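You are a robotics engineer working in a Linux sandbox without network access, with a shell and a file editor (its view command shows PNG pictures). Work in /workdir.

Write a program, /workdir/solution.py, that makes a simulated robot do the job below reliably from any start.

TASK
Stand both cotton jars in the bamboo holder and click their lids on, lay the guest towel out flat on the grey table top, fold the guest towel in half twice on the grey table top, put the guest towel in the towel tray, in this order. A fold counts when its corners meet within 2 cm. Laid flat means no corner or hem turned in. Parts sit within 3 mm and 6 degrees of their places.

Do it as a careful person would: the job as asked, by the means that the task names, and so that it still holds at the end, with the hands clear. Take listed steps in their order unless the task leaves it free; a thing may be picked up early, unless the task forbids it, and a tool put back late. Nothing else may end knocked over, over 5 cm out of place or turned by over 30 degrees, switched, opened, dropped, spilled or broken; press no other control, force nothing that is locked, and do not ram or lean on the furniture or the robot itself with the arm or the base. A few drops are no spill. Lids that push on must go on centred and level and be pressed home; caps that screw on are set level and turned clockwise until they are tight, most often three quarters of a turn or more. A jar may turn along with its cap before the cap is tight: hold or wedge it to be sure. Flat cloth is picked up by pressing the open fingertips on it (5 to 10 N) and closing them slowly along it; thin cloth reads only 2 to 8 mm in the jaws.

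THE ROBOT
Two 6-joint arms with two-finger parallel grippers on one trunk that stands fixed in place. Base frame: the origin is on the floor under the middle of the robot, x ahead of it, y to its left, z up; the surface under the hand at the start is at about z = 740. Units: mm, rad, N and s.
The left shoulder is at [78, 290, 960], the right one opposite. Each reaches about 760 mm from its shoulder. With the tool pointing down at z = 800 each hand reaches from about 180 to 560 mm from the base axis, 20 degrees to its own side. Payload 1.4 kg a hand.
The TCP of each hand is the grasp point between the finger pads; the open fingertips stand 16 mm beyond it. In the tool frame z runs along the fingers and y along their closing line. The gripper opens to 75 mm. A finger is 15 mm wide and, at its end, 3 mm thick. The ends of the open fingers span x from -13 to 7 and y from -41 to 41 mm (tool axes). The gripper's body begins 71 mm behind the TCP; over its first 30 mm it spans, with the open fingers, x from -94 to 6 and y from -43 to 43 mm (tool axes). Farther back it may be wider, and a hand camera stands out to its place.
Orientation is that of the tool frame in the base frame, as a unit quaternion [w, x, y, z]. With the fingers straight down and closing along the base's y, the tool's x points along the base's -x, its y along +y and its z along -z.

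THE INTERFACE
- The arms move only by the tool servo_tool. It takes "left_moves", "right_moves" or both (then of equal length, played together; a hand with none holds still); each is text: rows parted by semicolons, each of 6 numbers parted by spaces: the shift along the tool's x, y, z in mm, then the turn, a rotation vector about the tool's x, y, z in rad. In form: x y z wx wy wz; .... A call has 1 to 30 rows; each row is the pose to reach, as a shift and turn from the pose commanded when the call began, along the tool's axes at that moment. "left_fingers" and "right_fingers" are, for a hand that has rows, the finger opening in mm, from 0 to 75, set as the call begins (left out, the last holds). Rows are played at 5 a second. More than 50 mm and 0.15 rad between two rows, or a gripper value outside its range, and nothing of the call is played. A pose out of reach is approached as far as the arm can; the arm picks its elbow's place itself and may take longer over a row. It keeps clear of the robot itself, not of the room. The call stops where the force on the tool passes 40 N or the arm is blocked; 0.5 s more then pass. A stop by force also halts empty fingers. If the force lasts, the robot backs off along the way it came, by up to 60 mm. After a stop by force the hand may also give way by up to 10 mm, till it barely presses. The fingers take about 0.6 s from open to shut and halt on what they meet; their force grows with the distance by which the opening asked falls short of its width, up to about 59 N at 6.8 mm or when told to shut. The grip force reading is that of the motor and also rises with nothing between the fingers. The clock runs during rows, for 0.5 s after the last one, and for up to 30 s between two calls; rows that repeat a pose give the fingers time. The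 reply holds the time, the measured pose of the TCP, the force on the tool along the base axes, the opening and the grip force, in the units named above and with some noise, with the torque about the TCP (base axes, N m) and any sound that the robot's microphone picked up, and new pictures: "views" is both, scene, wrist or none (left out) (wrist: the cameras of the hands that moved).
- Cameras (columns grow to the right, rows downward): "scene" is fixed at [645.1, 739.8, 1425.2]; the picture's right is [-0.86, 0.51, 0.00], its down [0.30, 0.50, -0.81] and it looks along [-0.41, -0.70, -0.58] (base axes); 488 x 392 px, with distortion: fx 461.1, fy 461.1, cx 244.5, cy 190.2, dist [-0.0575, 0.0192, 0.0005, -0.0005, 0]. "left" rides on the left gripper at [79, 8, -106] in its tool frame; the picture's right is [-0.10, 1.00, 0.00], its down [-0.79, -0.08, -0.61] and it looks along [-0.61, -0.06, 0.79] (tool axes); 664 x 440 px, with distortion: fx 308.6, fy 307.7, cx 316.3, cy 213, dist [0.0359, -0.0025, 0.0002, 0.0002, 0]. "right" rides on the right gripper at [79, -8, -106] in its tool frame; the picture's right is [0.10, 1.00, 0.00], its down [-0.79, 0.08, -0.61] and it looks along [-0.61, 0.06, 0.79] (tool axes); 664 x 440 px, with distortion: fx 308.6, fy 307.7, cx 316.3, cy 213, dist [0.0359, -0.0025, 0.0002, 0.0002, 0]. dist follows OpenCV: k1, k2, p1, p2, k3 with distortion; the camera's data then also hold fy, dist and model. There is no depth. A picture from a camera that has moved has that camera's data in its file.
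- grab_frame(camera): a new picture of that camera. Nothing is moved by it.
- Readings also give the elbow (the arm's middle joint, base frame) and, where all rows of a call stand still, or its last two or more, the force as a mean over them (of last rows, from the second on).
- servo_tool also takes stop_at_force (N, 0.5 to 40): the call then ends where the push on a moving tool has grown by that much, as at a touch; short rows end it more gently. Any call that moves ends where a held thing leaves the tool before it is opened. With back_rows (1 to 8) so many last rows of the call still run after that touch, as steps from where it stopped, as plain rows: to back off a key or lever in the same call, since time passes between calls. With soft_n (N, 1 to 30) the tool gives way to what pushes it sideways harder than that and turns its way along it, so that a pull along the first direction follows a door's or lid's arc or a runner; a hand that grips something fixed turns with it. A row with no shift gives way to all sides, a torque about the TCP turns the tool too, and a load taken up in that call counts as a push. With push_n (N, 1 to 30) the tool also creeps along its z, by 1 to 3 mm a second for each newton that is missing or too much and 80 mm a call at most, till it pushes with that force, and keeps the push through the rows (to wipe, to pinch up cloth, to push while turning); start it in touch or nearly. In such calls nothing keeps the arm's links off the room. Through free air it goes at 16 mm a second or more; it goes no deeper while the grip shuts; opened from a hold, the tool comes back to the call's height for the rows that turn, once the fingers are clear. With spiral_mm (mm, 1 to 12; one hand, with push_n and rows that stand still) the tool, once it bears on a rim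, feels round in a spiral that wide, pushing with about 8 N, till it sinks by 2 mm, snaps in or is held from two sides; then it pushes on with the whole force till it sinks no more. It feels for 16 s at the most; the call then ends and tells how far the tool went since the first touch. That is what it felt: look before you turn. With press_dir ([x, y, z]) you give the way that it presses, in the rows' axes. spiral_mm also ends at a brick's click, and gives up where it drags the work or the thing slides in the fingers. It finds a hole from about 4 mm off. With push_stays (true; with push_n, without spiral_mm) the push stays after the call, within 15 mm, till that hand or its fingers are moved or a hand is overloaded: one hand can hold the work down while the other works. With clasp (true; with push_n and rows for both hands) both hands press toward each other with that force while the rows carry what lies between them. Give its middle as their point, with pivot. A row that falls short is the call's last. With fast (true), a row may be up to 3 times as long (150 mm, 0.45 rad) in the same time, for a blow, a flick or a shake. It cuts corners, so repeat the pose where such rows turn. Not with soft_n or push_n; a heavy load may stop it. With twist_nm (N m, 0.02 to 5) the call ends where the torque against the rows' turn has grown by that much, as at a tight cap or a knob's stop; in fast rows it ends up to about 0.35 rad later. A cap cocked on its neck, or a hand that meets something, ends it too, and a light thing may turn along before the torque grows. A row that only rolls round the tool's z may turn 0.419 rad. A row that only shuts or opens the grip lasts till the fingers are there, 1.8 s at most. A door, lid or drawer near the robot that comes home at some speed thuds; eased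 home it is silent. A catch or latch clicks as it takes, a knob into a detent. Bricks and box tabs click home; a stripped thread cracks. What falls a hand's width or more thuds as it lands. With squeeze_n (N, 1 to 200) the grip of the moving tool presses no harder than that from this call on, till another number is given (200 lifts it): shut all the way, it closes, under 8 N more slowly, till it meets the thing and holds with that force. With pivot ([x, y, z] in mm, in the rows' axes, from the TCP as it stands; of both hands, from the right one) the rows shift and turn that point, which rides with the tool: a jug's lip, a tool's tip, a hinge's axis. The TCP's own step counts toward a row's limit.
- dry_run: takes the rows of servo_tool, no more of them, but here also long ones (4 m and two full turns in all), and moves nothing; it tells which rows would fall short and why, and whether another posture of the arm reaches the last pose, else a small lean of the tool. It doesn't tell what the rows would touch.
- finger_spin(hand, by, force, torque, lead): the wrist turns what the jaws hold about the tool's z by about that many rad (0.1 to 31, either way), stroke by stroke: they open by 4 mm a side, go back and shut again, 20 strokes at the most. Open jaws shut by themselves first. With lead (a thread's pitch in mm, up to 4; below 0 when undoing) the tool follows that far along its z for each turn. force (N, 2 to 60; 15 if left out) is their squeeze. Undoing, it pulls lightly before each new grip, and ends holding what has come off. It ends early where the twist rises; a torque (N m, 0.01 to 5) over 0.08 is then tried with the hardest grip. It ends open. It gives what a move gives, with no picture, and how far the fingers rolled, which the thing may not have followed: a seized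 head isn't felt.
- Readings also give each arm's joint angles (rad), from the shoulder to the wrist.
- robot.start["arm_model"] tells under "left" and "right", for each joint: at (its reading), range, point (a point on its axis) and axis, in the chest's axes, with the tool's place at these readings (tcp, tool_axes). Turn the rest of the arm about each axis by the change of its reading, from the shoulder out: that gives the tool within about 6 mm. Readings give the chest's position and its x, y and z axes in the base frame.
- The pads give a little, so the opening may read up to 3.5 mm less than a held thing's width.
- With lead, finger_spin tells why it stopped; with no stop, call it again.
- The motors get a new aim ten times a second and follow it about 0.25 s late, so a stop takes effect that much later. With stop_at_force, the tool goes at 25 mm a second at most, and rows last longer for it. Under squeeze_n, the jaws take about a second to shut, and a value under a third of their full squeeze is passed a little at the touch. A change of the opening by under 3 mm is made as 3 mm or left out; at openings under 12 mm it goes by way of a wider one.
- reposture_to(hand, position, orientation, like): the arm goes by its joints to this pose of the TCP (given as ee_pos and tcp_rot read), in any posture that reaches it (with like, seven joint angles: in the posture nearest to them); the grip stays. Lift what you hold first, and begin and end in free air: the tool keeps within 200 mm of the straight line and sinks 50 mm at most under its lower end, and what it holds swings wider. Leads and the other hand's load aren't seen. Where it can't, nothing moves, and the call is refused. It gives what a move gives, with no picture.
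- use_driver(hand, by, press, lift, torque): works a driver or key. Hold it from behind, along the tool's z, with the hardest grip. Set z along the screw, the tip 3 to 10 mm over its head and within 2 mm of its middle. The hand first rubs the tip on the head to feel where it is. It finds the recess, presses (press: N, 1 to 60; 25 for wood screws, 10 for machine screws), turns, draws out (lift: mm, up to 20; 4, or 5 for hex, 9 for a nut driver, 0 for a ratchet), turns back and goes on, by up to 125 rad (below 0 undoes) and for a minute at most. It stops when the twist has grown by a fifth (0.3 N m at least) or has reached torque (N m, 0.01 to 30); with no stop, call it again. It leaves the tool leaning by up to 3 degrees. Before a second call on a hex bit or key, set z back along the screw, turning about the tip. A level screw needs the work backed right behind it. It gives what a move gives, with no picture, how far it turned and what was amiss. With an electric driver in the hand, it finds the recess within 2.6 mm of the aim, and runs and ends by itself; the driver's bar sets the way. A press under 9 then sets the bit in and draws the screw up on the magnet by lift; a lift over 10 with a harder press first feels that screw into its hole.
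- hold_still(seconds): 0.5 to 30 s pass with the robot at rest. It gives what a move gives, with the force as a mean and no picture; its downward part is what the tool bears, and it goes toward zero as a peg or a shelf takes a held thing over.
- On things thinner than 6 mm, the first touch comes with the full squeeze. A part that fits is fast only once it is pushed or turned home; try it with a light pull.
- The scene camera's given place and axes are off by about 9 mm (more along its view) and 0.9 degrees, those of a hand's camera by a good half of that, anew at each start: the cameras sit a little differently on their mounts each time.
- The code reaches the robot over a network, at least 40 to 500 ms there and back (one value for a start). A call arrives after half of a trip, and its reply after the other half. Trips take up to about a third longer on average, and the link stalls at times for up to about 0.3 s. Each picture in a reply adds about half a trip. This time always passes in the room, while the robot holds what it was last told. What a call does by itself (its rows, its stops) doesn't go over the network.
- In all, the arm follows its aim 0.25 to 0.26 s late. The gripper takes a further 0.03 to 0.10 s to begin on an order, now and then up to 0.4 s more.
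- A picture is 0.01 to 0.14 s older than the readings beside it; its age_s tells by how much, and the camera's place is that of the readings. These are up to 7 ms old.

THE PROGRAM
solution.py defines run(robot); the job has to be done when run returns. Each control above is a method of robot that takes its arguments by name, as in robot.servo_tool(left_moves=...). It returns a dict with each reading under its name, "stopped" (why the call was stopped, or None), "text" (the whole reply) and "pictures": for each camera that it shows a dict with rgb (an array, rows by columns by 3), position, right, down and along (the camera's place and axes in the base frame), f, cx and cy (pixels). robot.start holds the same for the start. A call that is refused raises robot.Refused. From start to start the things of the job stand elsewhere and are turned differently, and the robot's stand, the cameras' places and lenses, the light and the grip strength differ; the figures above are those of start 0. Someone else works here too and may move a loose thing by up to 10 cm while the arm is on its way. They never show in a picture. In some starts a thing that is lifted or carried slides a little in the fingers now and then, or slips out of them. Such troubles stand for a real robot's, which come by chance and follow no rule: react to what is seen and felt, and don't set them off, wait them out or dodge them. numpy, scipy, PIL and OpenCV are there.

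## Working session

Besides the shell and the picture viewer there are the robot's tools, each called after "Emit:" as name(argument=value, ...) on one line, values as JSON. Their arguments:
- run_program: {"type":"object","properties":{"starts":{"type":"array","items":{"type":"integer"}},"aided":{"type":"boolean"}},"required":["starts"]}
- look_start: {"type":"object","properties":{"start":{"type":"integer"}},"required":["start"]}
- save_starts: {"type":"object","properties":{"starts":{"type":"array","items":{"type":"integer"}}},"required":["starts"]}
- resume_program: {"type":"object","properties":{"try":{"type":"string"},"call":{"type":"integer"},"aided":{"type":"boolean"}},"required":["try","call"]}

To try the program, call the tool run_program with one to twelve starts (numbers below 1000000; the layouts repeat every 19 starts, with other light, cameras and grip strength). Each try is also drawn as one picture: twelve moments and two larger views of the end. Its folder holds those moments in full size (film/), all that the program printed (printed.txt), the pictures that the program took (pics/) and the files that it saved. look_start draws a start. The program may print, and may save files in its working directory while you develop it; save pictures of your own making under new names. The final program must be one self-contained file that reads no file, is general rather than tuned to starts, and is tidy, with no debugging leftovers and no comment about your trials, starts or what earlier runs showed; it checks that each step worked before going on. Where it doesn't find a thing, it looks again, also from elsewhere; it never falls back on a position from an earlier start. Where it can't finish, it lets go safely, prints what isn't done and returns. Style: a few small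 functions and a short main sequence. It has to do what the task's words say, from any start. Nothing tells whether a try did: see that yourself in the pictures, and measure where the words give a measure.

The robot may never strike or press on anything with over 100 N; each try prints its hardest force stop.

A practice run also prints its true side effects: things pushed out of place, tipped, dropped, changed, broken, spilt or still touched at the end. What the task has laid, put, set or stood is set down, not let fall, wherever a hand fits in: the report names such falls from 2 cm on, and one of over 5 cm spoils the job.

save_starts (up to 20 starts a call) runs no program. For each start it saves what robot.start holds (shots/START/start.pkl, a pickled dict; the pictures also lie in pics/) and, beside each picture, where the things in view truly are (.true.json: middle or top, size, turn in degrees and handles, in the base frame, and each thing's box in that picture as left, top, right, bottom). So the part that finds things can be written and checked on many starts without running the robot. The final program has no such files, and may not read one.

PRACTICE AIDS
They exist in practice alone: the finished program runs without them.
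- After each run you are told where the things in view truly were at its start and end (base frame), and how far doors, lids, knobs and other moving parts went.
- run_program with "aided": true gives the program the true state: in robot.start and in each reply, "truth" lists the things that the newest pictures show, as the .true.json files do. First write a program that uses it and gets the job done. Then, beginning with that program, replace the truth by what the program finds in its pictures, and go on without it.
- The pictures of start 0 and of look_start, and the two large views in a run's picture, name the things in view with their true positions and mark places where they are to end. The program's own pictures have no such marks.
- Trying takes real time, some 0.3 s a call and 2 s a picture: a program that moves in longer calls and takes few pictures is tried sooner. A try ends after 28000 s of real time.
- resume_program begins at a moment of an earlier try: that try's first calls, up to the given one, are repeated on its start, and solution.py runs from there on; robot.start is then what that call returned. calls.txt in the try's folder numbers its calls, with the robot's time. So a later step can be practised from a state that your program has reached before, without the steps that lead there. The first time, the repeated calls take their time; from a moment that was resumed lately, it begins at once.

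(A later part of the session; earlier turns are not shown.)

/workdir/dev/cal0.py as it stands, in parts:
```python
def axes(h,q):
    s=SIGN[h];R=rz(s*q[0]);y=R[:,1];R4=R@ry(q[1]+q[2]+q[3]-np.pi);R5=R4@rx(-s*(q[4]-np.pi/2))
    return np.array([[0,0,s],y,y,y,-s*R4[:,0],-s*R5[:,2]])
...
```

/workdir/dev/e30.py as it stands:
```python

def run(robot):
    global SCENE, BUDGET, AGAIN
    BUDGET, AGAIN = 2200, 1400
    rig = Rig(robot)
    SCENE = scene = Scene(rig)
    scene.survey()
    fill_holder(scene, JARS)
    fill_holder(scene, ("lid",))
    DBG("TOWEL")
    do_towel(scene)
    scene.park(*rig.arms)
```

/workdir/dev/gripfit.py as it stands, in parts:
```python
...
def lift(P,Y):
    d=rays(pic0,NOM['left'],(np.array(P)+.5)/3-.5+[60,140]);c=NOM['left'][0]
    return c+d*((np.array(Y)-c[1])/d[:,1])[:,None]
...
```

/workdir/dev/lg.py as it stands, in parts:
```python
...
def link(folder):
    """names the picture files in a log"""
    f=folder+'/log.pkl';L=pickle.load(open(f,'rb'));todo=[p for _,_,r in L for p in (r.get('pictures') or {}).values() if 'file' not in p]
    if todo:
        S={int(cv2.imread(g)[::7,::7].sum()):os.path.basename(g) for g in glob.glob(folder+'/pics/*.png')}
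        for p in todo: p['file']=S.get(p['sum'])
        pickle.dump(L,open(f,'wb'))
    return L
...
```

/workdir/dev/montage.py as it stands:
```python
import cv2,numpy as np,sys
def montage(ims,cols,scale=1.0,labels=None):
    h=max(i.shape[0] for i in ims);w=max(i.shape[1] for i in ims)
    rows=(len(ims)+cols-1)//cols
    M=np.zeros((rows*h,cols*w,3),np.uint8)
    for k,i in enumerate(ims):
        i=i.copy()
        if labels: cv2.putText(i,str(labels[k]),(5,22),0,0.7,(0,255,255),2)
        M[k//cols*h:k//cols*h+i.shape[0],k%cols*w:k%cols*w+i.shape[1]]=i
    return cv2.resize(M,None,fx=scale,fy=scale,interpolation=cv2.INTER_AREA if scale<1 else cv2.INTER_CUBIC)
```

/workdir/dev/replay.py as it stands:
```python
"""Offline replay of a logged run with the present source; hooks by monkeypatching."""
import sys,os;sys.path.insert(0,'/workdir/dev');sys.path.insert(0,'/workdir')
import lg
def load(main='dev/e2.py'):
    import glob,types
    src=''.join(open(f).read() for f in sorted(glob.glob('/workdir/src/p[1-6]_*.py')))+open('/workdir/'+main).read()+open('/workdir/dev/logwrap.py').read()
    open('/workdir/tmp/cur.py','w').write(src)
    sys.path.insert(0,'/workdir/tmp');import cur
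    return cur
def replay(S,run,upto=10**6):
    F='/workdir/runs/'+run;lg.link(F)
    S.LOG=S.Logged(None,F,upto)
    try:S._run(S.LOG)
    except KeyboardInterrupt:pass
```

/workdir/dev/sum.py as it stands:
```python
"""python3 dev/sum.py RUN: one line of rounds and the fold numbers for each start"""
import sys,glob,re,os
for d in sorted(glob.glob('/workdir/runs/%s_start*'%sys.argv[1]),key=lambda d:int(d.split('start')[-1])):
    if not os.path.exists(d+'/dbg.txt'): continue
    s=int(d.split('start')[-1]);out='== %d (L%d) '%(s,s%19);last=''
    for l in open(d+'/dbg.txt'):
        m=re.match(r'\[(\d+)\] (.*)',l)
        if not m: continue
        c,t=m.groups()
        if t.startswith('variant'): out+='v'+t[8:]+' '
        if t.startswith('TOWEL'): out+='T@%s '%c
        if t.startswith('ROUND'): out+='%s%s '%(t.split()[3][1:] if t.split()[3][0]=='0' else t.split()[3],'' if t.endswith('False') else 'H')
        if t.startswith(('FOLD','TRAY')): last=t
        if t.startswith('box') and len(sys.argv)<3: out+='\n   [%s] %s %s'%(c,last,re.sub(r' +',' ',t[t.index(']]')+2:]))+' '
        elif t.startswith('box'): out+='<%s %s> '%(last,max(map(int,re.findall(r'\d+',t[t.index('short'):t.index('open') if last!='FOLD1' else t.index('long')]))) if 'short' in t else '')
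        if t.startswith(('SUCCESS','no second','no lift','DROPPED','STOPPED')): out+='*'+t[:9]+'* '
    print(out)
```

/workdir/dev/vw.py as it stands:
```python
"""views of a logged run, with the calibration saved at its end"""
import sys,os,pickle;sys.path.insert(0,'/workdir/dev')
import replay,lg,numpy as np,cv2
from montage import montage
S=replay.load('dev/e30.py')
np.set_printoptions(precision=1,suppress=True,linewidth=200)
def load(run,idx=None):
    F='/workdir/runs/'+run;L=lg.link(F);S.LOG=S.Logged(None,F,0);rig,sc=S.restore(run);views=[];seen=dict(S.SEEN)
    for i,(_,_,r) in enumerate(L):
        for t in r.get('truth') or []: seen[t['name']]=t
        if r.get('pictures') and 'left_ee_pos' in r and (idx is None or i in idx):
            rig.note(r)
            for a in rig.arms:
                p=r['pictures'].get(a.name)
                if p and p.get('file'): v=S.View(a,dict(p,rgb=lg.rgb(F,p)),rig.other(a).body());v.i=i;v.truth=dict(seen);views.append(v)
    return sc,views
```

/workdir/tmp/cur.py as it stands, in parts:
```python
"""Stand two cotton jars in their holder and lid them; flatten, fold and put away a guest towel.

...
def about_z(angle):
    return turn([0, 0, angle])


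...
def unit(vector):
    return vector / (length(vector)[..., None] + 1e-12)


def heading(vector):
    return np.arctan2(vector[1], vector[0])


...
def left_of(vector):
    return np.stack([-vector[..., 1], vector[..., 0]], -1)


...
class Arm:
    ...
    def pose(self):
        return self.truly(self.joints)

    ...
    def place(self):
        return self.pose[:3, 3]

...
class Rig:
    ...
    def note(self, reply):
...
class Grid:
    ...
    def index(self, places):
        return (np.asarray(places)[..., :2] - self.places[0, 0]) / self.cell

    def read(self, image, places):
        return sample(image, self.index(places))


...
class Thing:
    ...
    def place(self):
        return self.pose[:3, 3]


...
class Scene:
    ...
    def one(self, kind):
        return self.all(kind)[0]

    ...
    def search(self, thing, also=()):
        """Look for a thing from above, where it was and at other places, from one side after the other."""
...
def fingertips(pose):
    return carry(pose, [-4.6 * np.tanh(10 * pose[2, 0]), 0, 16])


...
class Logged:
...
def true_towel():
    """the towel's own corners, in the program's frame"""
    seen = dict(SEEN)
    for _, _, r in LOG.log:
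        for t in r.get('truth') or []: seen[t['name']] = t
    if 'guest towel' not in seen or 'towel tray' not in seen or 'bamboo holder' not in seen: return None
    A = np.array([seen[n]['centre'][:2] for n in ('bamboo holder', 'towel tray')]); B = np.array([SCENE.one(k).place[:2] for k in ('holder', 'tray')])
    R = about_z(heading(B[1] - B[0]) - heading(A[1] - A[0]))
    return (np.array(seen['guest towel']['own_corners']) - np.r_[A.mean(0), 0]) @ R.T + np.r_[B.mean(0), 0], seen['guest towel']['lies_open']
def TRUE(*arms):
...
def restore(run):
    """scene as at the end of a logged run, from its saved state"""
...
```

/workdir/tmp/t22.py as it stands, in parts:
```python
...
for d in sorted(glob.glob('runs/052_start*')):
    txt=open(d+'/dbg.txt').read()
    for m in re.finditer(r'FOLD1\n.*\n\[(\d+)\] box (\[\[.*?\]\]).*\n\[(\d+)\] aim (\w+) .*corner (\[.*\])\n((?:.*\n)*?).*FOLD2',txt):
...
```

```bash
cd /workdir; python3 dev/sum.py 074 | sed 's/np.float64//g' | cut -c1-230
```

```text
== 40 (L2) T@80 
   [82]   [256.6 205.6] fill 0.73 REL [[0,0,3],[109,-65,3],[96,198,3],[-60,-17,33]] short 127 266 long 263 62 diag 220 176 open 0.33 .32 
   [107]   [406.6 290.9] fill 0.66 REL [[0,0,3],[31,88,3],[131,432,3],[-115,275,4]] short 93 292 long 358 298 diag 451 238 open 0.62 .65 
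   [120]   [445.9 314.4] fill 0.66 REL [[172,-308,9],[72,-391,32],[0,0,3],[187,15,10]] short 130 188 long 398 323 diag 353 422 open 0.71 .78 
   [166]   [407.7 296.1] fill 0.60 REL [[0,0,3],[198,-179,10],[70,120,3],[210,316,3]] short 267 240 long 325 379 diag 139 495 open 0.58 .61H 
   [178]   [467.2 351.4] fill 0.59 REL [[126,76,8],[0,0,3],[-18,412,3],[142,408,5]] short 147 160 long 412 332 diag 366 432 open 0.74 .81 
   [201]   [418.3 300.7] fill 0.55 REL [[0,0,3],[-22,-34,3],[-81,334,3],[88,338,3]] short 40 169 long 373 349 diag 344 388 open 0.52 .58 
   [227]   [441.5 280.7] fill 0.61 REL [[113,-372,36],[76,-276,8],[184,99,21],[0,0,4]] short 103 209 long 390 389 diag 476 287 open 0.60 .63H 
   [242]   [440.9 238.3] fill 0.70 REL [[112,-369,34],[79,-270,8],[184,99,23],[0,0,3]] short 104 209 long 383 386 diag 473 282 open 0.60 .62H 
   [244]   [439.1 237.6] fill 0.71 REL [[112,-369,34],[79,-270,8],[184,99,23],[0,0,3]] short 104 209 long 383 386 diag 473 282 open 0.60 .62H 
   [246]   [438.5 237.6] fill 0.71 REL [[112,-369,34],[79,-270,8],[184,99,23],[0,0,3]] short 104 209 long 383 386 diag 473 282 open 0.60 .62H 
   [248]   [441.2 237.8] fill 0.71 REL [[112,-369,34],[79,-270,8],[184,99,23],[0,0,3]] short 104 209 long 383 386 diag 473 282 open 0.60 .62H 
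   [250]   [441. 238.2] fill 0.71 REL [[112,-369,34],[79,-270,8],[184,99,23],[0,0,3]] short 104 209 long 383 386 diag 473 282 open 0.60 .62H 
   [252]   [439.1 237.7] fill 0.71 REL [[112,-369,34],[79,-270,8],[184,99,23],[0,0,3]] short 104 209 long 383 386 diag 473 282 open 0.60 .62H 
   [287]   [454. 259.9] fill 0.60 REL [[-64,-469,38],[-68,-377,9],[0,0,6],[-156,-109,9]] short 92 190 long 383 372 diag 473 282 open 0.55 .59H 
   [302]   [417.2 258.1] fill 0.62 REL [[0,0,3],[96,53,4],[-108,292,5],[103,371,23]] short 110 225 long 315 385 diag 312 318 open 0.55 .55 
   [348]   [426.2 297.8] fill 0.58 REL [[0,0,3],[245,-161,10],[74,150,5],[208,329,3]] short 293 224 long 355 389 diag 167 491 open 0.59 .62H 
   [363]   [421.8 305.9] fill 0.93 REL [[288,15,13],[0,0,3],[-2,415,7],[285,414,3]] short 288 287 long 415 399 diag 494 503 open 0.98 1.00H 
   [386] FOLD1  [423.9 154. ] fill 0.92 REL [[6,-408,7],[2,-412,17],[3,-11,13],[0,0,3]] short 6 11 long 401 408 diag 397 412 open 0.50 
   [409] FOLD2  [212.2 156.1] fill 0.94 REL [[0,0,5],[-2,-5,10],[-2,0,16],[-9,16,32]] short 5 17 long 5 18 diag 2 22 open 0.26 
   [435] TRAY  [211.6 149.9] fill 0.84 REL [[0,0,9],[31,-9,12],[30,-4,18],[19,-9,32]] short 32 12 long 5 21 diag 30 12 open 0.23 *SUCCESS* 
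== 42 (L4) T@76 
   [78]   [260.9 208.3] fill 0.69 REL [[0,0,3],[69,-103,3],[186,131,3],[-58,14,31]] short 124 271 long 262 60 diag 228 173 open 0.32 .31 
   [101]   [391.7 230.5] fill 0.69 REL [[124,306,9],[62,277,4],[158,-92,17],[0,0,3]] short 68 183 long 381 330 diag 399 284 open 0.51 .52 
   [144]   [397.5 156.8] fill 0.82 REL [[0,0,3],[-33,55,3],[-22,-316,3],[10,-317,3]] short 64 32 long 371 317 diag 317 374 open 0.42 .43 
   [192]   [491.6 197.5] fill 0.62 REL [[0,0,3],[-107,-176,7],[-41,-483,32],[-164,-376,3]] short 206 163 long 314 410 diag 485 208 open 0.49 .51 
   [204]   [454.4 184.1] fill 0.61 REL [[0,0,3],[-54,-183,26],[-116,-440,3],[-9,-394,9]] short 191 116 long 264 394 diag 455 216 open 0.42 .42 
   [241]   [438.2 283.5] fill 0.68 REL [[0,0,3],[92,187,5],[-113,-154,3],[115,-326,3]] short 208 286 long 398 346 diag 191 514 open 0.67 .71H 
   [253]   [423.7 306. ] fill 0.93 REL [[-29,417,6],[264,432,7],[284,26,12],[0,0,3]] short 293 285 long 406 418 diag 501 506 open 0.98 1.01H 
   [273] FOLD1  [428.7 156.5] fill 0.91 REL [[-4,5,10],[0,0,5],[25,-410,7],[24,-401,18]] short 6 9 long 411 407 diag 416 402 open 0.51 
   [296] FOLD2  [219.7 160.4] fill 0.94 REL [[-4,4,8],[0,0,3],[3,-20,20],[-2,0,14]] short 6 21 long 20 4 diag 25 2 open 0.27 
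   [321] TRAY  [213.9 162.6] fill 0.89 REL [[1,1,15],[0,0,9],[-25,-8,40],[-6,-5,17]] short 1 19 long 26 9 diag 28 8 open 0.25 *SUCCESS* 
== 43 (L5) 
== 44 (L6) T@94 
   [96]   [259.7 199.1] fill 0.69 REL [[0,0,3],[104,-80,3],[158,166,3],[-52,0,39]] short 131 268 long 252 52 diag 229 175 open 0.31 .30 
   [123]   [501.8 192.5] fill 0.58 REL [[50,-502,14],[-125,-324,4],[0,0,3],[-148,-201,10]] short 249 250 long 347 359 diag 504 125 open 0.46 .46 
   [138]   [499.8 190.5] fill 0.59 REL [[54,-500,14],[-123,-320,4],[0,0,3],[-142,-223,12]] short 252 265 long 343 339 diag 502 98 open 0.48 .47 
   [163]   [373.8 210.7] fill 0.55 REL [[-57,204,10],[-8,345,22],[0,0,3],[-139,164,3]] short 150 215 long 345 92 diag 211 224 open 0.34 .36 
   [189]   [410.5 281.7] fill 0.73 REL [[-210,187,9],[0,0,3],[-67,255,9],[-44,462,11]] short 281 208 long 263 321 diag 158 464 open 0.68 .71H 
   [201]   [414.6 305.7] fill 0.85 REL [[266,-391,10],[-13,-412,9],[0,0,3],[265,-54,9]] short 280 271 long 412 337 diag 473 454 open 0.88 .90H 
   [213]   [418.3 304.4] fill 0.94 REL [[0,0,3],[293,-16,7],[323,391,3],[42,372,9]] short 293 282 long 408 374 diag 507 462 open 0.97 1.00H 
   [228]   [425.5 223.9] fill 0.92 REL [[153,-16,18],[0,0,3],[71,388,3],[136,367,10]] short 154 68 long 395 383 diag 412 391 open 0.71 .74H 
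   [240]   [435. 305.9] fill 0.90 REL [[-66,-394,4],[224,-419,7],[272,-23,9],[0,0,3]] short 292 273 long 399 400 diag 502 476 open 0.98 1.01H 
   [252]   [422.2 305.8] fill 0.94 REL [[293,-9,10],[0,0,3],[26,417,3],[310,393,14]] short 293 286 long 418 402 diag 503 500 open 1.00 1.01H 
   [272] FOLD1  [440.1 154. ] fill 0.88 REL [[0,0,7],[0,1,15],[-17,407,11],[-13,412,8]] short 1 6 long 407 412 diag 408 411 open 0.51 
   [295] FOLD2  [212.8 166.2] fill 0.91 REL [[0,0,4],[1,1,11],[18,14,17],[1,23,23]] short 1 19 long 21 23 diag 23 22 open 0.27 
   [334] TRAY  [210.1 155.4] fill 0.83 REL [[0,0,9],[-35,-1,15],[-33,20,35],[-36,4,44]] short 35 16 long 21 36 diag 39 5 open 0.23 *SUCCESS* 
== 46 (L8) T@79 
== 47 (L9) T@80 
   [82]   [258.7 233.6] fill 0.67 REL [[0,0,3],[113,-57,3],[118,201,3],[-73,12,22]] short 126 269 long 258 74 diag 233 198 open 0.35 .34 
   [116]   [421.6 300. ] fill 0.95 REL [[0,0,3],[296,3,6],[309,405,3],[21,413,3]] short 296 288 long 402 413 diag 509 494 open 0.99 1.00H 
   [136] FOLD1  [446.4 156.8] fill 0.86 REL [[4,16,19],[0,0,3],[28,402,3],[22,409,13]] short 16 9 long 403 393 diag 387 409 open 0.52 
   [159] FOLD2  [209.5 157. ] fill 0.95 REL [[-3,11,12],[-15,9,23],[0,0,3],[-7,6,7]] short 12 9 long 17 6 diag 11 9 open 0.26 
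   [186] TRAY  [210.8 153.4] fill 0.89 REL [[23,0,13],[26,14,22],[0,0,9],[23,10,9]] short 14 25 long 30 10 diag 23 5 open 0.24 *SUCCESS* 
   [222] TRAY  [488.9 224.9] fill 0.61 REL [[0,0,3],[165,-151,3],[-3,154,4],[138,339,12]] short 224 233 long 348 366 diag 154 491 open 0.53 .57 
   [235] TRAY  [421.3 253.5] fill 0.91 REL [[0,0,3],[183,8,9],[163,371,8],[1,415,4]] short 183 168 long 364 415 diag 405 446 open 0.79 .81H 
   [247] TRAY  [423.2 305. ] fill 0.93 REL [[0,0,3],[-290,-24,3],[-323,394,4],[-27,407,6]] short 291 296 long 420 408 diag 510 505 open 0.99 1.01H 
   [267] FOLD1  [422.2 158.6] fill 0.89 REL [[0,0,3],[0,12,15],[-25,411,12],[-20,407,5]] short 12 6 long 400 408 diag 412 396 open 0.50 
   [290] FOLD2  [213.2 159.6] fill 0.95 REL [[2,-18,20],[-1,0,13],[-5,3,9],[0,0,3]] short 18 6 long 5 18 diag 22 1 open 0.27 
   [317] TRAY  [220.5 155.3] fill 0.88 REL [[-19,-6,25],[1,0,19],[5,4,14],[0,0,9]] short 21 6 long 6 20 diag 26 1 open 0.25 *SUCCESS* 
== 49 (L11) T@80 
   [82]   [251.7 206.3] fill 0.70 REL [[0,0,3],[115,-53,3],[89,206,3],[-62,-13,30]] short 126 266 long 260 63 diag 224 181 open 0.31 .31 
   [106]   [457.5 222.9] fill 0.62 REL [[36,-56,9],[0,0,3],[79,341,10],[-121,175,3]] short 66 260 long 350 278 diag 399 212 open 0.52 .53 
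   [121]   [370.6 258.9] fill 0.76 REL [[-24,10,4],[0,0,3],[-176,342,3],[46,384,27]] short 26 225 long 385 380 diag 365 386 open 0.59 .61 
   [159]   [415.8 287.2] fill 0.83 REL [[0,0,3],[218,55,14],[192,382,9],[96,359,3]] short 225 98 long 328 372 diag 428 327 open 0.80 .83H 
   [174]   [419.1 307. ] fill 0.92 REL [[294,-9,10],[0,0,3],[39,414,3],[325,372,3]] short 294 290 long 416 383 diag 494 494 open 0.97 .99H 
   [189]   [423.2 302.6] fill 0.94 REL [[0,0,3],[294,16,10],[278,426,9],[-14,417,3]] short 294 292 long 410 417 diag 508 506 open 1.00 1.01H 
   [201]   [420.1 303.8] fill 0.96 REL [[293,0,14],[0,0,3],[5,419,3],[298,413,6]] short 293 293 long 419 413 diag 509 509 open 1.00 1.03H 
   [224] FOLD1  [426. 155.] fill 0.91 REL [[2,-415,7],[1,-416,14],[3,-14,14],[0,0,4]] short 1 14 long 402 415 diag 401 416 open 0.52 
   [249] FOLD2  [222.4 172.3] fill 0.88 REL [[0,0,4],[-1,-1,10],[-5,-1,15],[4,17,21]] short 1 20 long 4 17 diag 5 19 open 0.27 
   [295] FOLD2  [233. 176.6] fill 0.79 REL [[0,0,3],[22,-85,12],[27,-98,35],[48,-88,41]] short 88 23 long 14 100 diag 101 26 open 0.27 .27 
   [329] FOLD2  [466. 202.3] fill 0.63 REL [[-163,-154,10],[0,0,3],[-142,-340,3],[-73,-472,3]] short 224 149 long 368 331 diag 187 477 open 0.48 .50 
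   [342] FOLD2  [415.1 198.9] fill 0.63 REL [[-113,-175,12],[0,0,3],[-6,-376,9],[-59,-321,8]] short 209 76 long 376 155 diag 228 326 open 0.42 .44 
   [366] FOLD2  [426.3 248.2] fill 0.95 REL [[190,-11,9],[0,0,3],[13,-416,3],[169,-390,19]] short 190 158 long 416 380 diag 442 425 open 0.82 .84H 
   [383] FOLD2  [422. 306.] fill 0.95 REL [[0,0,3],[296,9,8],[301,-404,14],[12,-419,3]] short 296 289 long 413 419 diag 504 513 open 1.00 1.03H 
   [395] FOLD2  [426.1 303.8] fill 0.94 REL [[295,-4,5],[0,0,3],[3,-418,3],[296,-415,8]] short 295 293 long 418 411 diag 506 510 open 1.00 1.02H 
   [418] FOLD1  [427.4 157.2] fill 0.90 REL [[0,0,3],[6,-13,13],[7,-416,17],[14,-413,8]] short 14 8 long 403 413 diag 416 400 open 0.51 
   [444] FOLD2  [220.2 163.4] fill 0.91 REL [[1,18,24],[5,-4,16],[-6,-4,10],[0,0,7]] short 22 7 long 11 18 diag 23 6 open 0.27 
   [470] TRAY  [210.1 154.2] fill 0.93 REL [[-23,9,29],[1,8,17],[6,-4,16],[0,0,9]] short 24 7 long 13 25 diag 32 8 open 0.26 *SUCCESS* 
== 53 (L15) 
== 54 (L16) T@84 
   [86]   [261.8 204.3] fill 0.64 REL [[0,0,3],[68,-118,3],[208,86,3],[-48,25,30]] short 136 263 long 247 54 diag 225 184 open 0.31 .29 
   [121]   [371.2 312.6] fill 0.44 REL [[141,148,5],[228,291,4],[0,0,3],[216,-12,3]] short 167 216 long 370 177 diag 204 303 open 0.37 .43 
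   [146]   [379.7 306.9] fill 0.89 REL [[-339,-283,14],[-51,-330,18],[0,0,3],[-236,-16,3]] short 292 237 long 334 286 diag 442 364 open 0.83 .87H 
   [158]   [389.6 302.6] fill 0.89 REL [[0,0,3],[-274,-8,3],[-229,309,3],[29,296,3]] short 274 258 long 320 297 diag 385 429 open 0.84 .87H 
   [173]   [423.1 307.3] fill 0.91 REL [[0,0,3],[292,-7,3],[317,382,16],[52,392,3]] short 292 265 long 390 395 diag 496 466 open 0.97 .99H 
   [190]   [425.9 306.7] fill 0.94 REL [[283,-417,7],[-6,-415,9],[0,0,3],[283,-13,20]] short 289 283 long 415 404 diag 504 495 open 0.99 1.02H 
   [210] FOLD1  [420.1 155. ] fill 0.94 REL [[0,0,3],[4,0,9],[8,415,13],[9,412,8]] short 4 3 long 415 412 diag 415 412 open 0.52 
   [233] FOLD2  [214.5 161.1] fill 0.96 REL [[5,-7,20],[9,8,15],[-2,2,8],[0,0,3]] short 16 3 long 13 9 diag 11 12 open 0.27 
   [260] TRAY  [221.2 163.7] fill 0.84 REL [[-18,-10,30],[3,-9,20],[0,0,14],[13,17,15]] short 21 21 long 9 41 diag 21 28 open 0.25 *SUCCESS* 
   [275] TRAY  [200. 161.2] fill 0.68 REL [[18,-33,50],[29,-23,43],[14,-19,38],[0,0,37]] short 15 24 long 16 38 diag 15 37 open 0.17 .18 
   [320] TRAY  [472.7 194. ] fill 0.62 REL [[0,0,3],[158,170,3],[20,-199,4],[83,-298,22]] short 232 117 long 394 309 diag 200 474 open 0.45 .48 
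   [344] TRAY  [481.5 235.1] fill 0.69 REL [[41,395,4],[-148,228,22],[32,-103,4],[0,0,3]] short 252 108 long 377 397 diag 498 272 open 0.64 .65 
   [357] TRAY  [424. 263.7] fill 0.92 REL [[0,0,3],[193,-10,21],[203,-407,10],[8,-413,10]] short 193 195 long 397 413 diag 455 443 open 0.82 .86H 
   [374] TRAY  [426.1 306.6] fill 0.95 REL [[0,0,4],[-292,10,6],[-303,-407,6],[-9,-411,7]] short 292 294 long 417 411 diag 507 507 open 1.00 1.03H 
   [394] FOLD1  [424.5 157.6] fill 0.90 REL [[0,0,3],[2,-1,12],[-10,-384,13],[-17,-412,5]] short 2 29 long 383 412 diag 384 411 open 0.51 
   [417] FOLD2  [226. 163.8] fill 0.89 REL [[0,0,3],[3,-1,9],[15,-17,13],[1,-21,30]] short 3 15 long 20 21 diag 23 20 open 0.27 
   [442] TRAY  [214.2 163.5] fill 0.86 REL [[0,0,9],[-12,-10,14],[-26,-24,23],[-26,-13,31]] short 16 11 long 20 29 diag 35 14 open 0.25 *SUCCESS* 
== 55 (L17) T@76 
   [78]   [248.1 234. ] fill 0.70 REL [[0,0,3],[89,-89,3],[173,160,3],[-52,29,40]] short 126 260 long 263 60 diag 236 184 open 0.35 .34 
   [103]   [428.6 300.8] fill 0.88 REL [[0,0,3],[201,91,13],[267,402,3],[-17,414,7]] short 221 284 long 318 414 diag 482 390 open 0.93 .95H 
   [116]   [421.7 303.3] fill 0.96 REL [[284,14,13],[0,0,3],[-18,415,3],[276,429,3]] short 284 294 long 415 415 diag 503 510 open 1.00 1.03H 
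   [136] FOLD1  [437.4 148.2] fill 0.93 REL [[22,-416,7],[23,-415,16],[-4,-12,12],[0,0,3]] short 1 13 long 404 417 diag 405 416 open 0.52 
   [159] FOLD2  [207.6 158. ] fill 0.94 REL [[0,0,5],[1,0,11],[5,2,17],[7,23,23]] short 1 21 long 4 24 diag 5 24 open 0.26 
   [211] TRAY  [192.2 156.7] fill 0.86 REL [[0,0,9],[78,6,10],[70,15,21],[63,8,61]] short 78 10 long 12 64 diag 72 15 open 0.22 *SUCCESS* 
   [237] TRAY  [298.7 172. ] fill 0.69 REL [[0,0,3],[-43,-183,12],[-48,-162,10],[-77,-146,71]] short 188 34 long 22 165 diag 169 51 open 0.26 .30 
   [271] TRAY  [398.1 228.4] fill 0.75 REL [[0,0,3],[-160,61,3],[31,404,12],[12,381,31]] short 171 30 long 392 381 diag 405 363 open 0.55 .57H 
   [283] TRAY  [426. 308.2] fill 0.90 REL [[0,0,3],[288,4,9],[301,395,3],[7,416,3]] short 288 295 long 391 416 diag 497 498 open 0.97 .98H 
   [295] TRAY  [425.9 303.9] fill 0.95 REL [[296,2,9],[0,0,3],[5,418,3],[300,415,5]] short 296 295 long 418 413 diag 507 512 open 1.00 1.03H 
   [306] TRAY  [421.9 298.6] fill 0.95 REL [[298,-404,8],[6,-408,8],[0,0,3],[298,15,4]] short 292 298 long 408 419 diag 502 514 open 1.00 1.01H 
   [326] FOLD1  [446.4 152.8] fill 0.89 REL [[13,-414,4],[14,-420,15],[6,-13,10],[0,0,3]] short 6 14 long 407 414 diag 401 420 open 0.53 
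   [349] FOLD2  [212.4 154.5] fill 0.94 REL [[0,0,3],[1,-6,9],[1,-6,14],[-7,12,22]] short 6 20 long 0 14 diag 6 20 open 0.27 
   [376] TRAY  [212.2 152.1] fill 0.94 REL [[0,0,9],[27,-3,23],[24,-1,29],[8,0,35]] short 27 16 long 4 8 diag 24 19 open 0.25 *SUCCESS* 
== 57 (L0) T@89 
   [91]   [239.4 235.9] fill 0.69 REL [[0,0,3],[101,-77,3],[147,181,3],[-35,27,35]] short 127 239 long 261 44 diag 233 171 open 0.33 .32 
   [127]   [383.7 245.5] fill 0.60 REL [[-71,-424,28],[-118,-354,7],[0,0,3],[-207,-137,4]] short 84 249 long 373 318 diag 430 235 open 0.47 .48 
   [176]   [308.3 255.9] fill 0.45 REL [[-19,-498,28],[-135,-340,6],[0,0,4],[-168,-192,5]] short 196 255 long 365 341 diag 498 152 open 0.50 .30 
   [178]   [505.8 208.3] fill 0.56 REL [[-19,-498,28],[-135,-340,6],[0,0,4],[-168,-192,5]] short 196 255 long 365 341 diag 498 152 open 0.50 .50 
   [205]   [365.9 238.3] fill 0.64 REL [[0,0,5],[119,69,24],[70,-106,11],[172,-276,15]] short 138 199 long 182 326 diag 127 350 open 0.46 .47 
   [230]   [397. 239.8] fill 0.60 REL [[177,30,14],[0,0,3],[175,-143,19],[162,-347,6]] short 179 204 long 226 377 diag 173 383 open 0.46 .48 
   [269]   [426. 244.6] fill 0.78 REL [[13,-51,43],[0,0,3],[-132,-390,3],[45,-447,9]] short 53 186 long 411 397 diag 369 449 open 0.65 .68H 
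   [284]   [422.1 303.6] fill 0.94 REL [[6,418,6],[298,409,10],[291,-2,8],[0,0,3]] short 292 291 long 411 418 diag 507 506 open 1.00 1.01H 
   [304] FOLD1  [429.3 155.1] fill 0.91 REL [[7,398,12],[2,413,8],[0,0,7],[-3,-6,11]] short 16 7 long 413 404 diag 398 419 open 0.51 
   [327] FOLD2  [207.9 164.2] fill 0.93 REL [[3,0,15],[-6,2,26],[0,0,4],[-5,-6,9]] short 9 8 long 6 10 diag 3 8 open 0.26 
   [353] TRAY  [229.2 154.3] fill 0.88 REL [[-9,21,19],[-8,16,25],[0,0,9],[1,11,15]] short 5 11 long 18 14 diag 23 10 open 0.24 *SUCCESS* 
== 58 (L1) T@92 
   [94]   [261.6 238.1] fill 0.71 REL [[0,0,3],[-41,-118,3],[224,-84,3],[10,86,12]] short 125 273 long 267 87 diag 239 211 open 0.37 .37 
   [128]   [495.8 233.1] fill 0.49 REL [[0,0,3],[-224,-120,7],[-48,-431,12],[-101,-235,3]] short 254 204 long 358 256 diag 434 168 open 0.46 .47 
   [150]   [442.5 269.2] fill 0.83 REL [[-57,371,6],[100,318,8],[90,4,14],[0,0,3]] short 165 90 long 314 375 diag 395 333 open 0.78 .83H 
   [165]   [416.5 304.5] fill 0.95 REL [[0,0,3],[-294,-28,3],[-217,-399,3],[45,-406,5]] short 295 262 long 378 408 diag 454 507 open 0.99 1.01H 
   [185]   [415. 312.7] fill 0.92 REL [[0,0,3],[293,3,11],[308,-394,15],[38,-396,3]] short 293 270 long 397 398 diag 500 473 open 0.99 1.00H 
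   [202]   [417.5 312. ] fill 0.92 REL [[292,2,7],[0,0,3],[14,-417,3],[299,-397,17]] short 292 286 long 417 399 diag 503 497 open 0.99 1.01H 
   [222] FOLD1  [435. 157.3] fill 0.89 REL [[0,0,3],[11,-17,13],[21,-421,17],[25,-413,12]] short 20 9 long 404 414 diag 421 396 open 0.52 
   [245] FOLD2  [214. 162.] fill 0.95 REL [[-4,6,23],[10,0,16],[-6,-7,11],[0,0,7]] short 15 9 long 17 7 diag 13 10 open 0.27 
   [272] TRAY  [198.5 155.6] fill 0.90 REL [[-24,3,31],[-37,0,18],[-29,9,12],[0,0,9]] short 13 30 long 12 24 diag 8 37 open 0.24 *SUCCESS* *STOPPED {* 
   [307] TRAY  [531.9 219.1] fill 0.57 REL [[40,-505,26],[-154,-326,6],[0,0,3],[-129,-187,8]] short 264 228 long 361 360 diag 506 141 open 0.52 .55 
   [320] TRAY  [424.1 247. ] fill 0.90 REL [[0,0,3],[138,54,8],[160,429,3],[-8,416,8]] short 148 169 long 376 416 diag 458 390 open 0.76 .79H 
   [337] TRAY  [433.7 264.7] fill 0.92 REL [[215,-6,7],[0,0,3],[8,412,3],[224,407,5]] short 215 216 long 412 413 diag 467 464 open 0.88 .89H 
   [349] TRAY  [471.6 260. ] fill 0.84 REL [[0,0,3],[193,3,27],[188,409,9],[9,418,4]] short 193 179 long 406 418 diag 450 455 open 0.82 .86H 
   [366] TRAY  [422.3 310.7] fill 0.92 REL [[276,-2,6],[0,0,3],[-39,394,5],[255,403,3]] short 276 294 long 396 405 diag 506 477 open 0.99 1.01H 
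   [383] TRAY  [416.1 310.4] fill 0.93 REL [[0,0,3],[292,14,14],[290,411,15],[0,419,3]] short 292 290 long 397 419 diag 503 499 open 0.99 1.01H 
   [403] FOLD1  [432.9 154.2] fill 0.90 REL [[5,-419,15],[11,-413,10],[0,0,4],[5,-18,9]] short 8 19 long 413 401 diag 419 395 open 0.52 
   [426] FOLD2  [212.7 160.3] fill 0.96 REL [[-5,-5,11],[0,0,7],[-13,25,42],[4,0,14]] short 7 30 long 28 10 diag 31 4 open 0.28 
   [454] TRAY  [202.7 155.9] fill 0.91 REL [[-6,-5,16],[0,0,9],[15,-23,32],[-8,-13,16]] short 8 25 long 27 8 diag 28 15 open 0.25 *SUCCESS* 
```

```bash
cd /workdir; cat > dev/lay.py <<'E'
"""python3 dev/lay.py RUN..: corner offsets by layer (u: inward along hems, v: inward along open end), relative to the bottom corner"""
import sys,glob,re,json,numpy as np
def rel(l): return np.array(json.loads(re.search(r'REL (\[\[.*?\]\])',l).group(1)),float)
def fmt(P): return ' '.join('(%3d,%3d,%2d)'%tuple(np.round(p)) for p in P)
def spread(P): return max(np.hypot(*(a-b)[:2]) for a in P for b in P)
ALL={}
for run in sys.argv[1:]:
  for d in sorted(glob.glob('/workdir/runs/%s_start*'%run),key=lambda d:int(d.split('start')[-1])):
    try: L=open(d+'/dbg.txt').read().split('\n')
    except OSError: continue
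    state=None;order=None
    for i,l in enumerate(L):
        t=l.split('] ',1)[-1];c=l.split(']')[0][1:]
        if t.startswith(('FOLD1','FOLD2','TRAY')): state=t
        if t.startswith('ROUND'): state=None
        if t.startswith('lifted'): lifted=t.split('[[')[0][7:]
        if t.startswith('CORNER'): axes=np.array(json.loads(t[t.index('[['):]))
        if t.startswith('box') and state=='FOLD1': F1=rel(t);state=None
        if t.startswith('box') and state in('FOLD2','TRAY'):
            P=rel(t)
            if state=='FOLD2':
                along=F1[:,:2]@axes[0];rest=np.argsort(along)[:2];lift=np.argsort(along)[2:]
                rest=rest[np.argsort(P[rest,2])];order=[rest[0],rest[1],3-rest[1],3-rest[0]]
                G=np.c_[(F1[:,:2])@axes.T,F1[:,2]][order];a=G[1]-G[0];b=(G[2]-G[3])*[-1,1,1]
                print('%s @%s  F1 rest(%3d,%3d) lift(%3d,%3d)'%(d.split('/')[-1],c,a[0],a[1],b[0],b[1]))
                ALL.setdefault('F1',[]).append([a,b])
            Q=np.c_[(P[:,:2]-P[order[0],:2])@axes.T,P[:,2]][order]
            print('      %-5s %s  max %2d  %s'%(state,fmt(Q[1:]),spread(Q),lifted));ALL.setdefault(state,[]).append(Q[1:]);state=None
for k,v in ALL.items(): print(k,len(v),'median',fmt(np.median(v,0)),'mad',fmt(1.48*np.median(abs(v-np.median(v,0)),0)))
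E
python3 dev/lay.py 074
```

```text
074_start40 @409  F1 rest( -3,  4) lift( 11, -2)
      FOLD2 ( -5,  2,10) (  0,  2,16) ( 16,  8,32)  max 22  right tilt 25 rest 2 op 4.2 
      TRAY  (-32,  4,12) (-30, -1,18) (-20,  6,32)  max 32  right tilt 8 rest 4 op 17.1 
074_start42 @296  F1 rest( -5,  3) lift(  9,  0)
      FOLD2 ( -4,  4, 8) (  0,  2,14) ( 20, -2,20)  max 25  right tilt 7 rest 2 op 4.8 
      TRAY  ( -1,  1,15) (  6, -4,17) ( 26, -6,40)  max 27  right tilt 0 rest 3 op 15.1 
074_start44 @295  F1 rest(  0,  0) lift(  4,  4)
      FOLD2 (  1, -1,11) ( 13,-19,17) ( 23, -3,23)  max 23  left tilt 7 rest 1 op 4.9 
      TRAY  ( 35,  0,15) ( 32,-21,35) ( 36, -5,44)  max 38  right tilt 18 rest 4 op 14.9 
074_start47 @159  F1 rest( -7,  5) lift( 15, -5)
      FOLD2 ( -7,  6, 7) (-11,  2,12) (-11, 14,23)  max 17  right tilt 14 rest 3 op 5.2 
      TRAY  (-24,  6, 9) (-23, -4,13) (-28, 10,22)  max 29  right tilt 12 rest 3 op 15.7 
074_start47 @290  F1 rest( -4,  4) lift( 11,  0)
      FOLD2 ( -3,  5, 9) (  0,  1,13) ( 18, -1,20)  max 22  right tilt 7 rest 1 op 4.3 
      TRAY  ( -6,  3,14) ( -1,  0,19) ( 20, -3,25)  max 25  right tilt 6 rest 2 op 17.5 
074_start49 @249  F1 rest(  0,  1) lift( 14, -1)
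      FOLD2 ( -1,  1,10) ( -1,  5,15) ( 17, -5,21)  max 20  left tilt 7 rest 1 op 5.8 
074_start49 @444  F1 rest( -2,  7) lift( 13, -5)
      FOLD2 ( -4,  6,10) ( -4, -5,16) ( 18, -2,24)  max 23  left tilt 7 rest 2 op 5.0 
      TRAY  ( -6,  4,16) ( -1, -8,17) ( 23, -8,29)  max 31  right tilt 0 rest 2 op 16.2 
074_start54 @233  F1 rest( -3,  0) lift(  0, -3)
      FOLD2 ( -2,  2, 8) ( -7,-10,15) (  7, -4,20)  max 15  right tilt 7 rest 1 op 8.9 
      TRAY  ( 11,-18,14) (  8,-27,20) ( 28,-30,30)  max 41  right tilt 6 rest 4 op 15.6 
074_start54 @417  F1 rest(  1, -2) lift( 28, -7)
      FOLD2 (  1, -3, 9) ( 17,-15,13) ( 21, -1,30)  max 22  right tilt 7 rest 1 op 5.0 
      TRAY  ( 12,-10,14) ( 26,-24,23) ( 26,-13,31)  max 35  right tilt 6 rest 2 op 17.3 
074_start55 @159  F1 rest(  0, -1) lift( 11,  4)
      FOLD2 (  0, -1,11) (  2, -5,17) ( 23, -7,23)  max 24  left tilt 7 rest 1 op 4.6 
      TRAY  (-78, -7,10) (-70,-16,21) (-63, -9,61)  max 78  right tilt 0 rest 4 op 15.1 
074_start55 @349  F1 rest( -6,  0) lift( 13, -5)
      FOLD2 ( -6, -1, 9) ( -6, -1,14) ( 12,  6,22)  max 19  left tilt 7 rest 2 op 4.9 
      TRAY  (-27, -2,23) (-24, -4,29) ( -8, -2,35)  max 27  right tilt 0 rest 3 op 15.1 
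074_start57 @327  F1 rest( -6,  2) lift( 14, -6)
      FOLD2 ( -6,  5, 9) (  0, -3,15) (  2,  6,26)  max  9  right tilt 25 rest 3 op 5.1 
      TRAY  (  0,-11,15) ( 10,-20,19) (  9,-15,25)  max 22  right tilt 8 rest 4 op 17.1 
074_start58 @245  F1 rest( -8,  4) lift( 17,-11)
      FOLD2 ( -7,  6,11) (  0,-10,16) (  6,  4,23)  max 17  right tilt 7 rest 1 op 4.3 
      TRAY  (-27,-15,12) (-26,-27,18) (-19,-15,31)  max 37  right tilt 0 rest 2 op 15.5 
074_start58 @426  F1 rest( -5,  6) lift( 18, -3)
      FOLD2 ( -5,  5,11) (  0, -4,14) ( 26, 12,42)  max 31  right tilt 7 rest 0 op 4.3 
      TRAY  (  0, -8,16) (  4,-15,16) ( 27, -5,32)  max 27  right tilt 0 rest 2 op 16.6 
F1 14 median ( -4,  3, 8) ( 13, -4,10) mad (  3,  3, 4) (  3,  3, 3)
FOLD2 14 median ( -4,  3,10) (  0, -3,15) ( 17, -1,23) mad (  3,  4, 1) (  2,  8, 1) (  8,  7, 4)
TRAY 13 median ( -6, -2,14) ( -1,-15,19) ( 20, -6,31) mad ( 26,  9, 3) ( 32, 15, 3) ( 16,  6, 6)
```

```bash
cd /workdir; cat > dev/tr.py <<'E'
"""python3 dev/tr.py RUN..: the four corners (by layer) from the fingertips, call by call through each transfer"""
import sys,glob,re,json;sys.path.insert(0,'/workdir/dev')
from vw import *
def fmt(P): return ' '.join('(%4d,%4d,%4d)'%tuple(np.round(p)) for p in P)
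for run in sys.argv[1:]:
  for d in sorted(glob.glob('/workdir/runs/%s'%run),key=lambda d:int(d.split('start')[-1])):
    T=open(d+'/dbg.txt').read().split('\n');run=d.split('/')[-1]
    if not any('] TRAY' in l for l in T): continue
    L=lg.link(d);S.LOG=S.Logged(None,d,0);rig,sc=S.restore(run);arm=rig.arms[1]
    seen=S.SEEN;A=np.array([seen[n]['centre'][:2] for n in ('bamboo holder','towel tray')]);B=np.array([sc.one(k).place[:2] for k in ('holder','tray')])
    R=S.about_z(S.heading(B[1]-B[0])-S.heading(A[1]-A[0]))
    def corners(i):
        t=[t for t in L[i][2].get('truth') or [] if t['name']=='guest towel']
        return None if not t else (np.array(t[0]['own_corners'])-np.r_[A.mean(0),0])@R.T+np.r_[B.mean(0),0]
    for l in T:
        t=l.split('] ',1)[-1]
        if t.startswith('CORNER'): axes=np.array(json.loads(t[t.index('[['):]));c0=int(l.split(']')[0][1:])
        if t.startswith('lifted'): c1=int(l.split(']')[0][1:])
        if t.startswith('TRAY'):
            c2=int(l.split(']')[0][1:]);order=np.argsort(corners(c0)[:,2]);print(run,c1)
            rig.note(L[c1-1][2]);Y=arm.pose[:3,1]*np.sign(arm.pose[:2,1]@axes[0]);sy=np.sign(arm.pose[:2,1]@axes[0]);hand=np.sign(S.left_of(axes[0])@axes[1])
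            for i in range(c1-4,c2+1):
                P=corners(i)
                if P is None: continue
                rig.note(L[i][2]);u=S.unit(sy*arm.pose[:2,1]);M=np.array([[*u,0],[*(hand*S.left_of(u)),0],[0,0,1]]);tip=S.fingertips(arm.pose)
                print('  %d z%3d op %4.1f lean %3.0f '%(i,tip[2]-740,arm.opening,np.degrees(np.arcsin(-M[0]@arm.pose[:3,2]))),fmt((P[order]-tip)@M.T))
E
python3 dev/tr.py 074_start40 074_start42 074_start44 074_start55
```

```text
074_start40 419
  415 z 12 op 52.8 lean  -0  ( -48, -51,  -6) ( -52, -46,  -2) ( -48, -48,   4) ( -38, -42,  10)
  416 z 15 op 33.8 lean  -0  ( -39, -51,  -9) ( -43, -47,  -5) ( -39, -48,   1) ( -29, -44,   6)
  417 z 12 op 33.8 lean  -0  ( -38, -50,  -6) ( -41, -46,  -2) ( -37, -47,   4) ( -28, -43,   9)
  418 z 12 op 17.9 lean  -0  ( -27, -51, -10) ( -30, -48,  -4) ( -27, -49,   1) ( -18, -44,   7)
  419 z 29 op 17.1 lean  -0  ( -16, -54, -26) ( -26, -50, -17) ( -26, -50, -10) ( -19, -45,   3)
  420 z211 op 17.1 lean  -2  ( -10, -68, -21) ( -27, -59,  -7) ( -27, -58,   2) ( -20, -50,  14)
  421 z213 op 16.3 lean   1  (  -8, -56, -39) ( -25, -51, -23) ( -25, -53, -12) ( -18, -49,   3)
  422 z 57 op 16.0 lean  32  ( -21, -51, -37) ( -30, -49, -12) ( -25, -51,  -1) ( -10, -47,  11)
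  423 z 24 op 15.2 lean  12  ( -27, -52, -15) ( -34, -43,  -5) ( -30, -46,   4) ( -18, -45,  10)
  424 z 24 op 15.2 lean  12  ( -27, -52, -15) ( -34, -43,  -5) ( -30, -45,   4) ( -18, -45,  10)
  425 z 23 op 15.2 lean  12  ( -27, -53, -14) ( -34, -43,  -4) ( -29, -46,   5) ( -17, -45,  10)
  426 z 23 op 35.0 lean  10  ( -22, -51, -11) ( -40, -40,  -7) ( -38, -44,   1) ( -27, -42,  12)
  427 z 22 op 54.7 lean   9  ( -12, -51, -14) ( -37, -44,  -7) ( -35, -48,   0) ( -22, -44,  16)
  428 z 22 op 69.9 lean   9  (  -5, -51, -14) ( -31, -44,  -6) ( -29, -48,   0) ( -15, -44,  16)
  429 z 94 op 69.9 lean   9  (  -8, -51, -86) ( -39, -41, -83) ( -38, -46, -77) ( -27, -41, -63)
074_start42 305
  301 z 12 op 75.0 lean  -0  ( -51, -52,  -9) ( -56, -48,  -3) ( -50, -50,   3) ( -30, -54,   8)
  302 z 11 op 54.4 lean  -1  ( -42, -51,  -9) ( -47, -45,  -4) ( -46, -50,   1) ( -30, -53,  18)
  303 z 11 op 34.6 lean  -1  ( -35, -50,  -9) ( -40, -45,  -4) ( -38, -49,   2) ( -20, -52,  19)
  304 z 12 op 17.9 lean  -0  ( -23, -53, -10) ( -28, -48,  -5) ( -29, -49,   1) ( -11, -52,  20)
  305 z 32 op 15.1 lean  -0  (  -9, -53, -24) ( -21, -49, -15) ( -22, -52,  -8) ( -10, -51,  19)
  306 z213 op 15.1 lean   2  ( -11, -57, -19) ( -21, -53, -11) ( -24, -54,  -2) ( -11, -49,  26)
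  307 z213 op 13.8 lean  34  ( -22, -44, -22) ( -30, -41,  -6) ( -23, -45,   5) (   6, -46,  22)
  308 z 62 op 13.8 lean  34  ( -23, -45, -21) ( -29, -41,  -5) ( -24, -46,   6) (   5, -47,  23)
  309 z 25 op 13.4 lean  12  ( -29, -38, -16) ( -31, -37, -10) ( -29, -43,   2) (  -6, -45,  23)
  310 z 24 op 13.3 lean  11  ( -30, -37, -15) ( -32, -36,  -9) ( -30, -42,   2) (  -7, -45,  23)
  311 z 22 op 13.3 lean  12  ( -29, -39, -14) ( -31, -38,  -9) ( -30, -43,   2) (  -7, -47,  23)
  312 z 21 op 35.2 lean  10  ( -43, -38, -11) ( -44, -36,  -5) ( -41, -42,  11) ( -14, -47,  26)
  313 z 21 op 55.1 lean   9  ( -55, -38,  -9) ( -57, -37,  -3) ( -47, -44,   0) ( -17, -46,  29)
  314 z 21 op 70.0 lean   8  ( -53, -39, -11) ( -54, -38,  -5) ( -45, -44,  -3) ( -20, -46,  21)
  315 z 93 op 70.1 lean   8  ( -55, -37, -85) ( -56, -36, -79) ( -49, -42, -77) ( -30, -45, -54)
074_start44 318
  314 z 12 op 72.5 lean   0  ( -42, -66,  -9) ( -28, -59,  -3) ( -33, -75,   3) ( -28, -59,  13)
  315 z 11 op 55.1 lean  -1  ( -50, -63,  -7) ( -34, -56,   0) ( -42, -72,   4) ( -33, -57,  18)
  316 z 12 op 35.3 lean  -1  ( -51, -60,  -8) ( -29, -55,   0) ( -33, -71,  11) ( -25, -57,  24)
  317 z 12 op 16.7 lean  -1  ( -49, -58,  -9) ( -27, -54,  -1) ( -32, -67,   9) ( -21, -55,  25)
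  318 z 31 op 14.9 lean  -1  ( -38, -62, -28) ( -26, -53,  -7) ( -29, -69,   3) ( -21, -55,  22)
  319 z210 op 14.8 lean -22  ( -19, -69, -47) ( -27, -56, -13) ( -34, -71,  -3) ( -33, -54,  16)
  320 z236 op 14.0 lean  14  ( -24, -65, -41) ( -24, -55,   0) ( -18, -74,  15) ( -11, -56,  33)
  321 z214 op 14.0 lean  16  ( -25, -64, -41) ( -23, -56,   0) ( -18, -75,  14) ( -10, -58,  33)
  322 z 56 op 13.9 lean  31  ( -23, -62, -46) ( -19, -56,   0) (  -7, -77,  15) (   3, -57,  34)
  323 z 23 op 13.5 lean  11  ( -21, -62, -14) ( -23, -52,   4) ( -14, -76,  13) ( -11, -57,  30)
  324 z 23 op 13.5 lean  11  ( -21, -62, -14) ( -23, -52,   4) ( -14, -76,  13) ( -10, -57,  30)
  325 z 22 op 13.5 lean  11  ( -21, -61, -14) ( -24, -51,   4) ( -14, -75,  13) ( -11, -56,  30)
  326 z 23 op 35.5 lean   9  ( -44, -60, -13) ( -23, -55,   6) ( -21, -75,  23) (  -9, -61,  36)
  327 z 23 op 55.3 lean   8  ( -42, -59, -11) ( -12, -56,  -2) ( -11, -76,  19) (  -2, -62,  31)
  328 z 23 op 70.2 lean   8  ( -40, -58, -13) (  -5, -58,  -8) (  -5, -78,  18) (   4, -63,  31)
  329 z 97 op 70.4 lean   8  ( -41, -56, -89) (  -6, -56, -83) (  -9, -77, -63) (  -6, -61, -54)
074_start55 195
  191 z 13 op 72.6 lean   2  ( -49, -97,  -9) ( -49, -87,  -4) ( -49, -97,   2) ( -29, -90,   6)
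  192 z 13 op 54.5 lean   2  ( -55, -92,  -9) ( -54, -81,  -5) ( -55, -91,   2) ( -34, -87,   8)
  193 z 12 op 34.8 lean   2  ( -61, -90,  -8) ( -55, -81,  -3) ( -55, -88,   3) ( -39, -82,  14)
  194 z 13 op 15.1 lean   2  ( -63, -88,  -9) ( -50, -80,  -4) ( -49, -87,   3) ( -39, -78,  22)
  195 z 34 op 15.1 lean   2  ( -55, -92, -31) ( -37, -87, -22) ( -35, -94, -13) ( -37, -79,  20)
  196 z210 op 14.6 lean -25  ( -29, -97, -61) ( -35, -89, -27) ( -43, -96, -13) ( -51, -77,  13)
  197 z248 op 14.3 lean  29  ( -19, -97, -62) ( -20, -99, -13) ( -10,-105,   5) (  -7, -89,  43)
  198 z221 op 14.3 lean  32  ( -28, -82, -73) ( -31, -91, -25) ( -21, -99,  -9) ( -12, -92,  30)
  199 z 68 op 14.0 lean  33  (  20, -81, -59) ( -34, -86, -25) ( -24, -97,  -7) ( -11, -89,  30)
  200 z 27 op 13.0 lean  11  (  38, -84, -18) ( -48, -78, -15) ( -41, -90,  -3) ( -25, -87,  27)
  201 z 26 op 13.0 lean  10  (  38, -84, -18) ( -48, -78, -15) ( -41, -90,  -2) ( -25, -87,  27)
  202 z 27 op 13.0 lean  11  (  36, -85, -19) ( -50, -78, -15) ( -43, -91,  -3) ( -26, -88,  26)
  203 z 28 op 35.1 lean   7  (  34, -83, -20) ( -47, -84, -16) ( -38, -94,  -4) ( -26, -90,  33)
  204 z 28 op 55.1 lean   6  (  37, -83, -20) ( -42, -87, -18) ( -35, -96,  -5) ( -27, -88,  36)
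  205 z 28 op 69.9 lean   6  (  40, -82, -19) ( -38, -87, -17) ( -30, -96,  -6) ( -23, -88,  37)
  206 z107 op 69.9 lean   5  (  36, -83, -98) ( -42, -87, -97) ( -34, -96, -86) ( -27, -89, -46)
074_start55 360
  356 z 11 op 55.1 lean  -0  ( -45, -54,  -6) ( -51, -53,   1) ( -53, -52,   7) ( -35, -47,  14)
  357 z 14 op 33.8 lean  -0  ( -39, -53, -11) ( -44, -51,  -2) ( -47, -50,   3) ( -30, -45,  12)
  358 z 11 op 33.8 lean  -0  ( -39, -53,  -8) ( -43, -51,   0) ( -45, -50,   5) ( -31, -45,  16)
  359 z 11 op 17.3 lean  -0  ( -37, -51,  -8) ( -40, -50,  -2) ( -41, -49,   4) ( -25, -44,  13)
  360 z 30 op 15.1 lean   0  ( -29, -53, -27) ( -34, -52, -22) ( -32, -55, -13) ( -19, -49,   5)
  361 z210 op 15.1 lean -10  ( -18, -68, -29) ( -30, -64, -21) ( -32, -64,  -6) ( -24, -51,  14)
  362 z220 op 14.3 lean  32  ( -26, -60, -32) ( -36, -61, -10) ( -28, -63,   7) ( -10, -54,  23)
  363 z208 op 14.3 lean  34  ( -29, -56, -34) ( -38, -57, -13) ( -30, -60,   4) ( -11, -54,  20)
  364 z 59 op 14.3 lean  34  ( -27, -54, -37) ( -36, -54, -16) ( -28, -58,   1) (  -8, -52,  17)
  365 z 24 op 14.0 lean  12  ( -16, -51, -16) ( -44, -46,  -2) ( -35, -52,   6) ( -19, -49,  13)
  366 z 23 op 14.0 lean  12  ( -15, -52, -15) ( -43, -45,   0) ( -34, -51,   7) ( -19, -49,  14)
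  367 z 22 op 14.0 lean  12  ( -15, -50, -15) ( -42, -45,   2) ( -34, -50,   8) ( -19, -47,  13)
  368 z 22 op 34.8 lean   9  ( -25, -51, -14) ( -46, -47,   7) ( -43, -48,  13) ( -29, -44,  21)
  369 z 22 op 54.8 lean   8  ( -30, -51, -13) ( -54, -48,   7) ( -51, -50,  12) ( -36, -46,  19)
  370 z 21 op 69.7 lean   8  ( -28, -50, -13) ( -52, -47,   6) ( -48, -48,  12) ( -32, -47,  18)
  371 z 95 op 69.9 lean   8  ( -28, -48, -86) ( -55, -44, -72) ( -52, -46, -66) ( -36, -48, -60)
```

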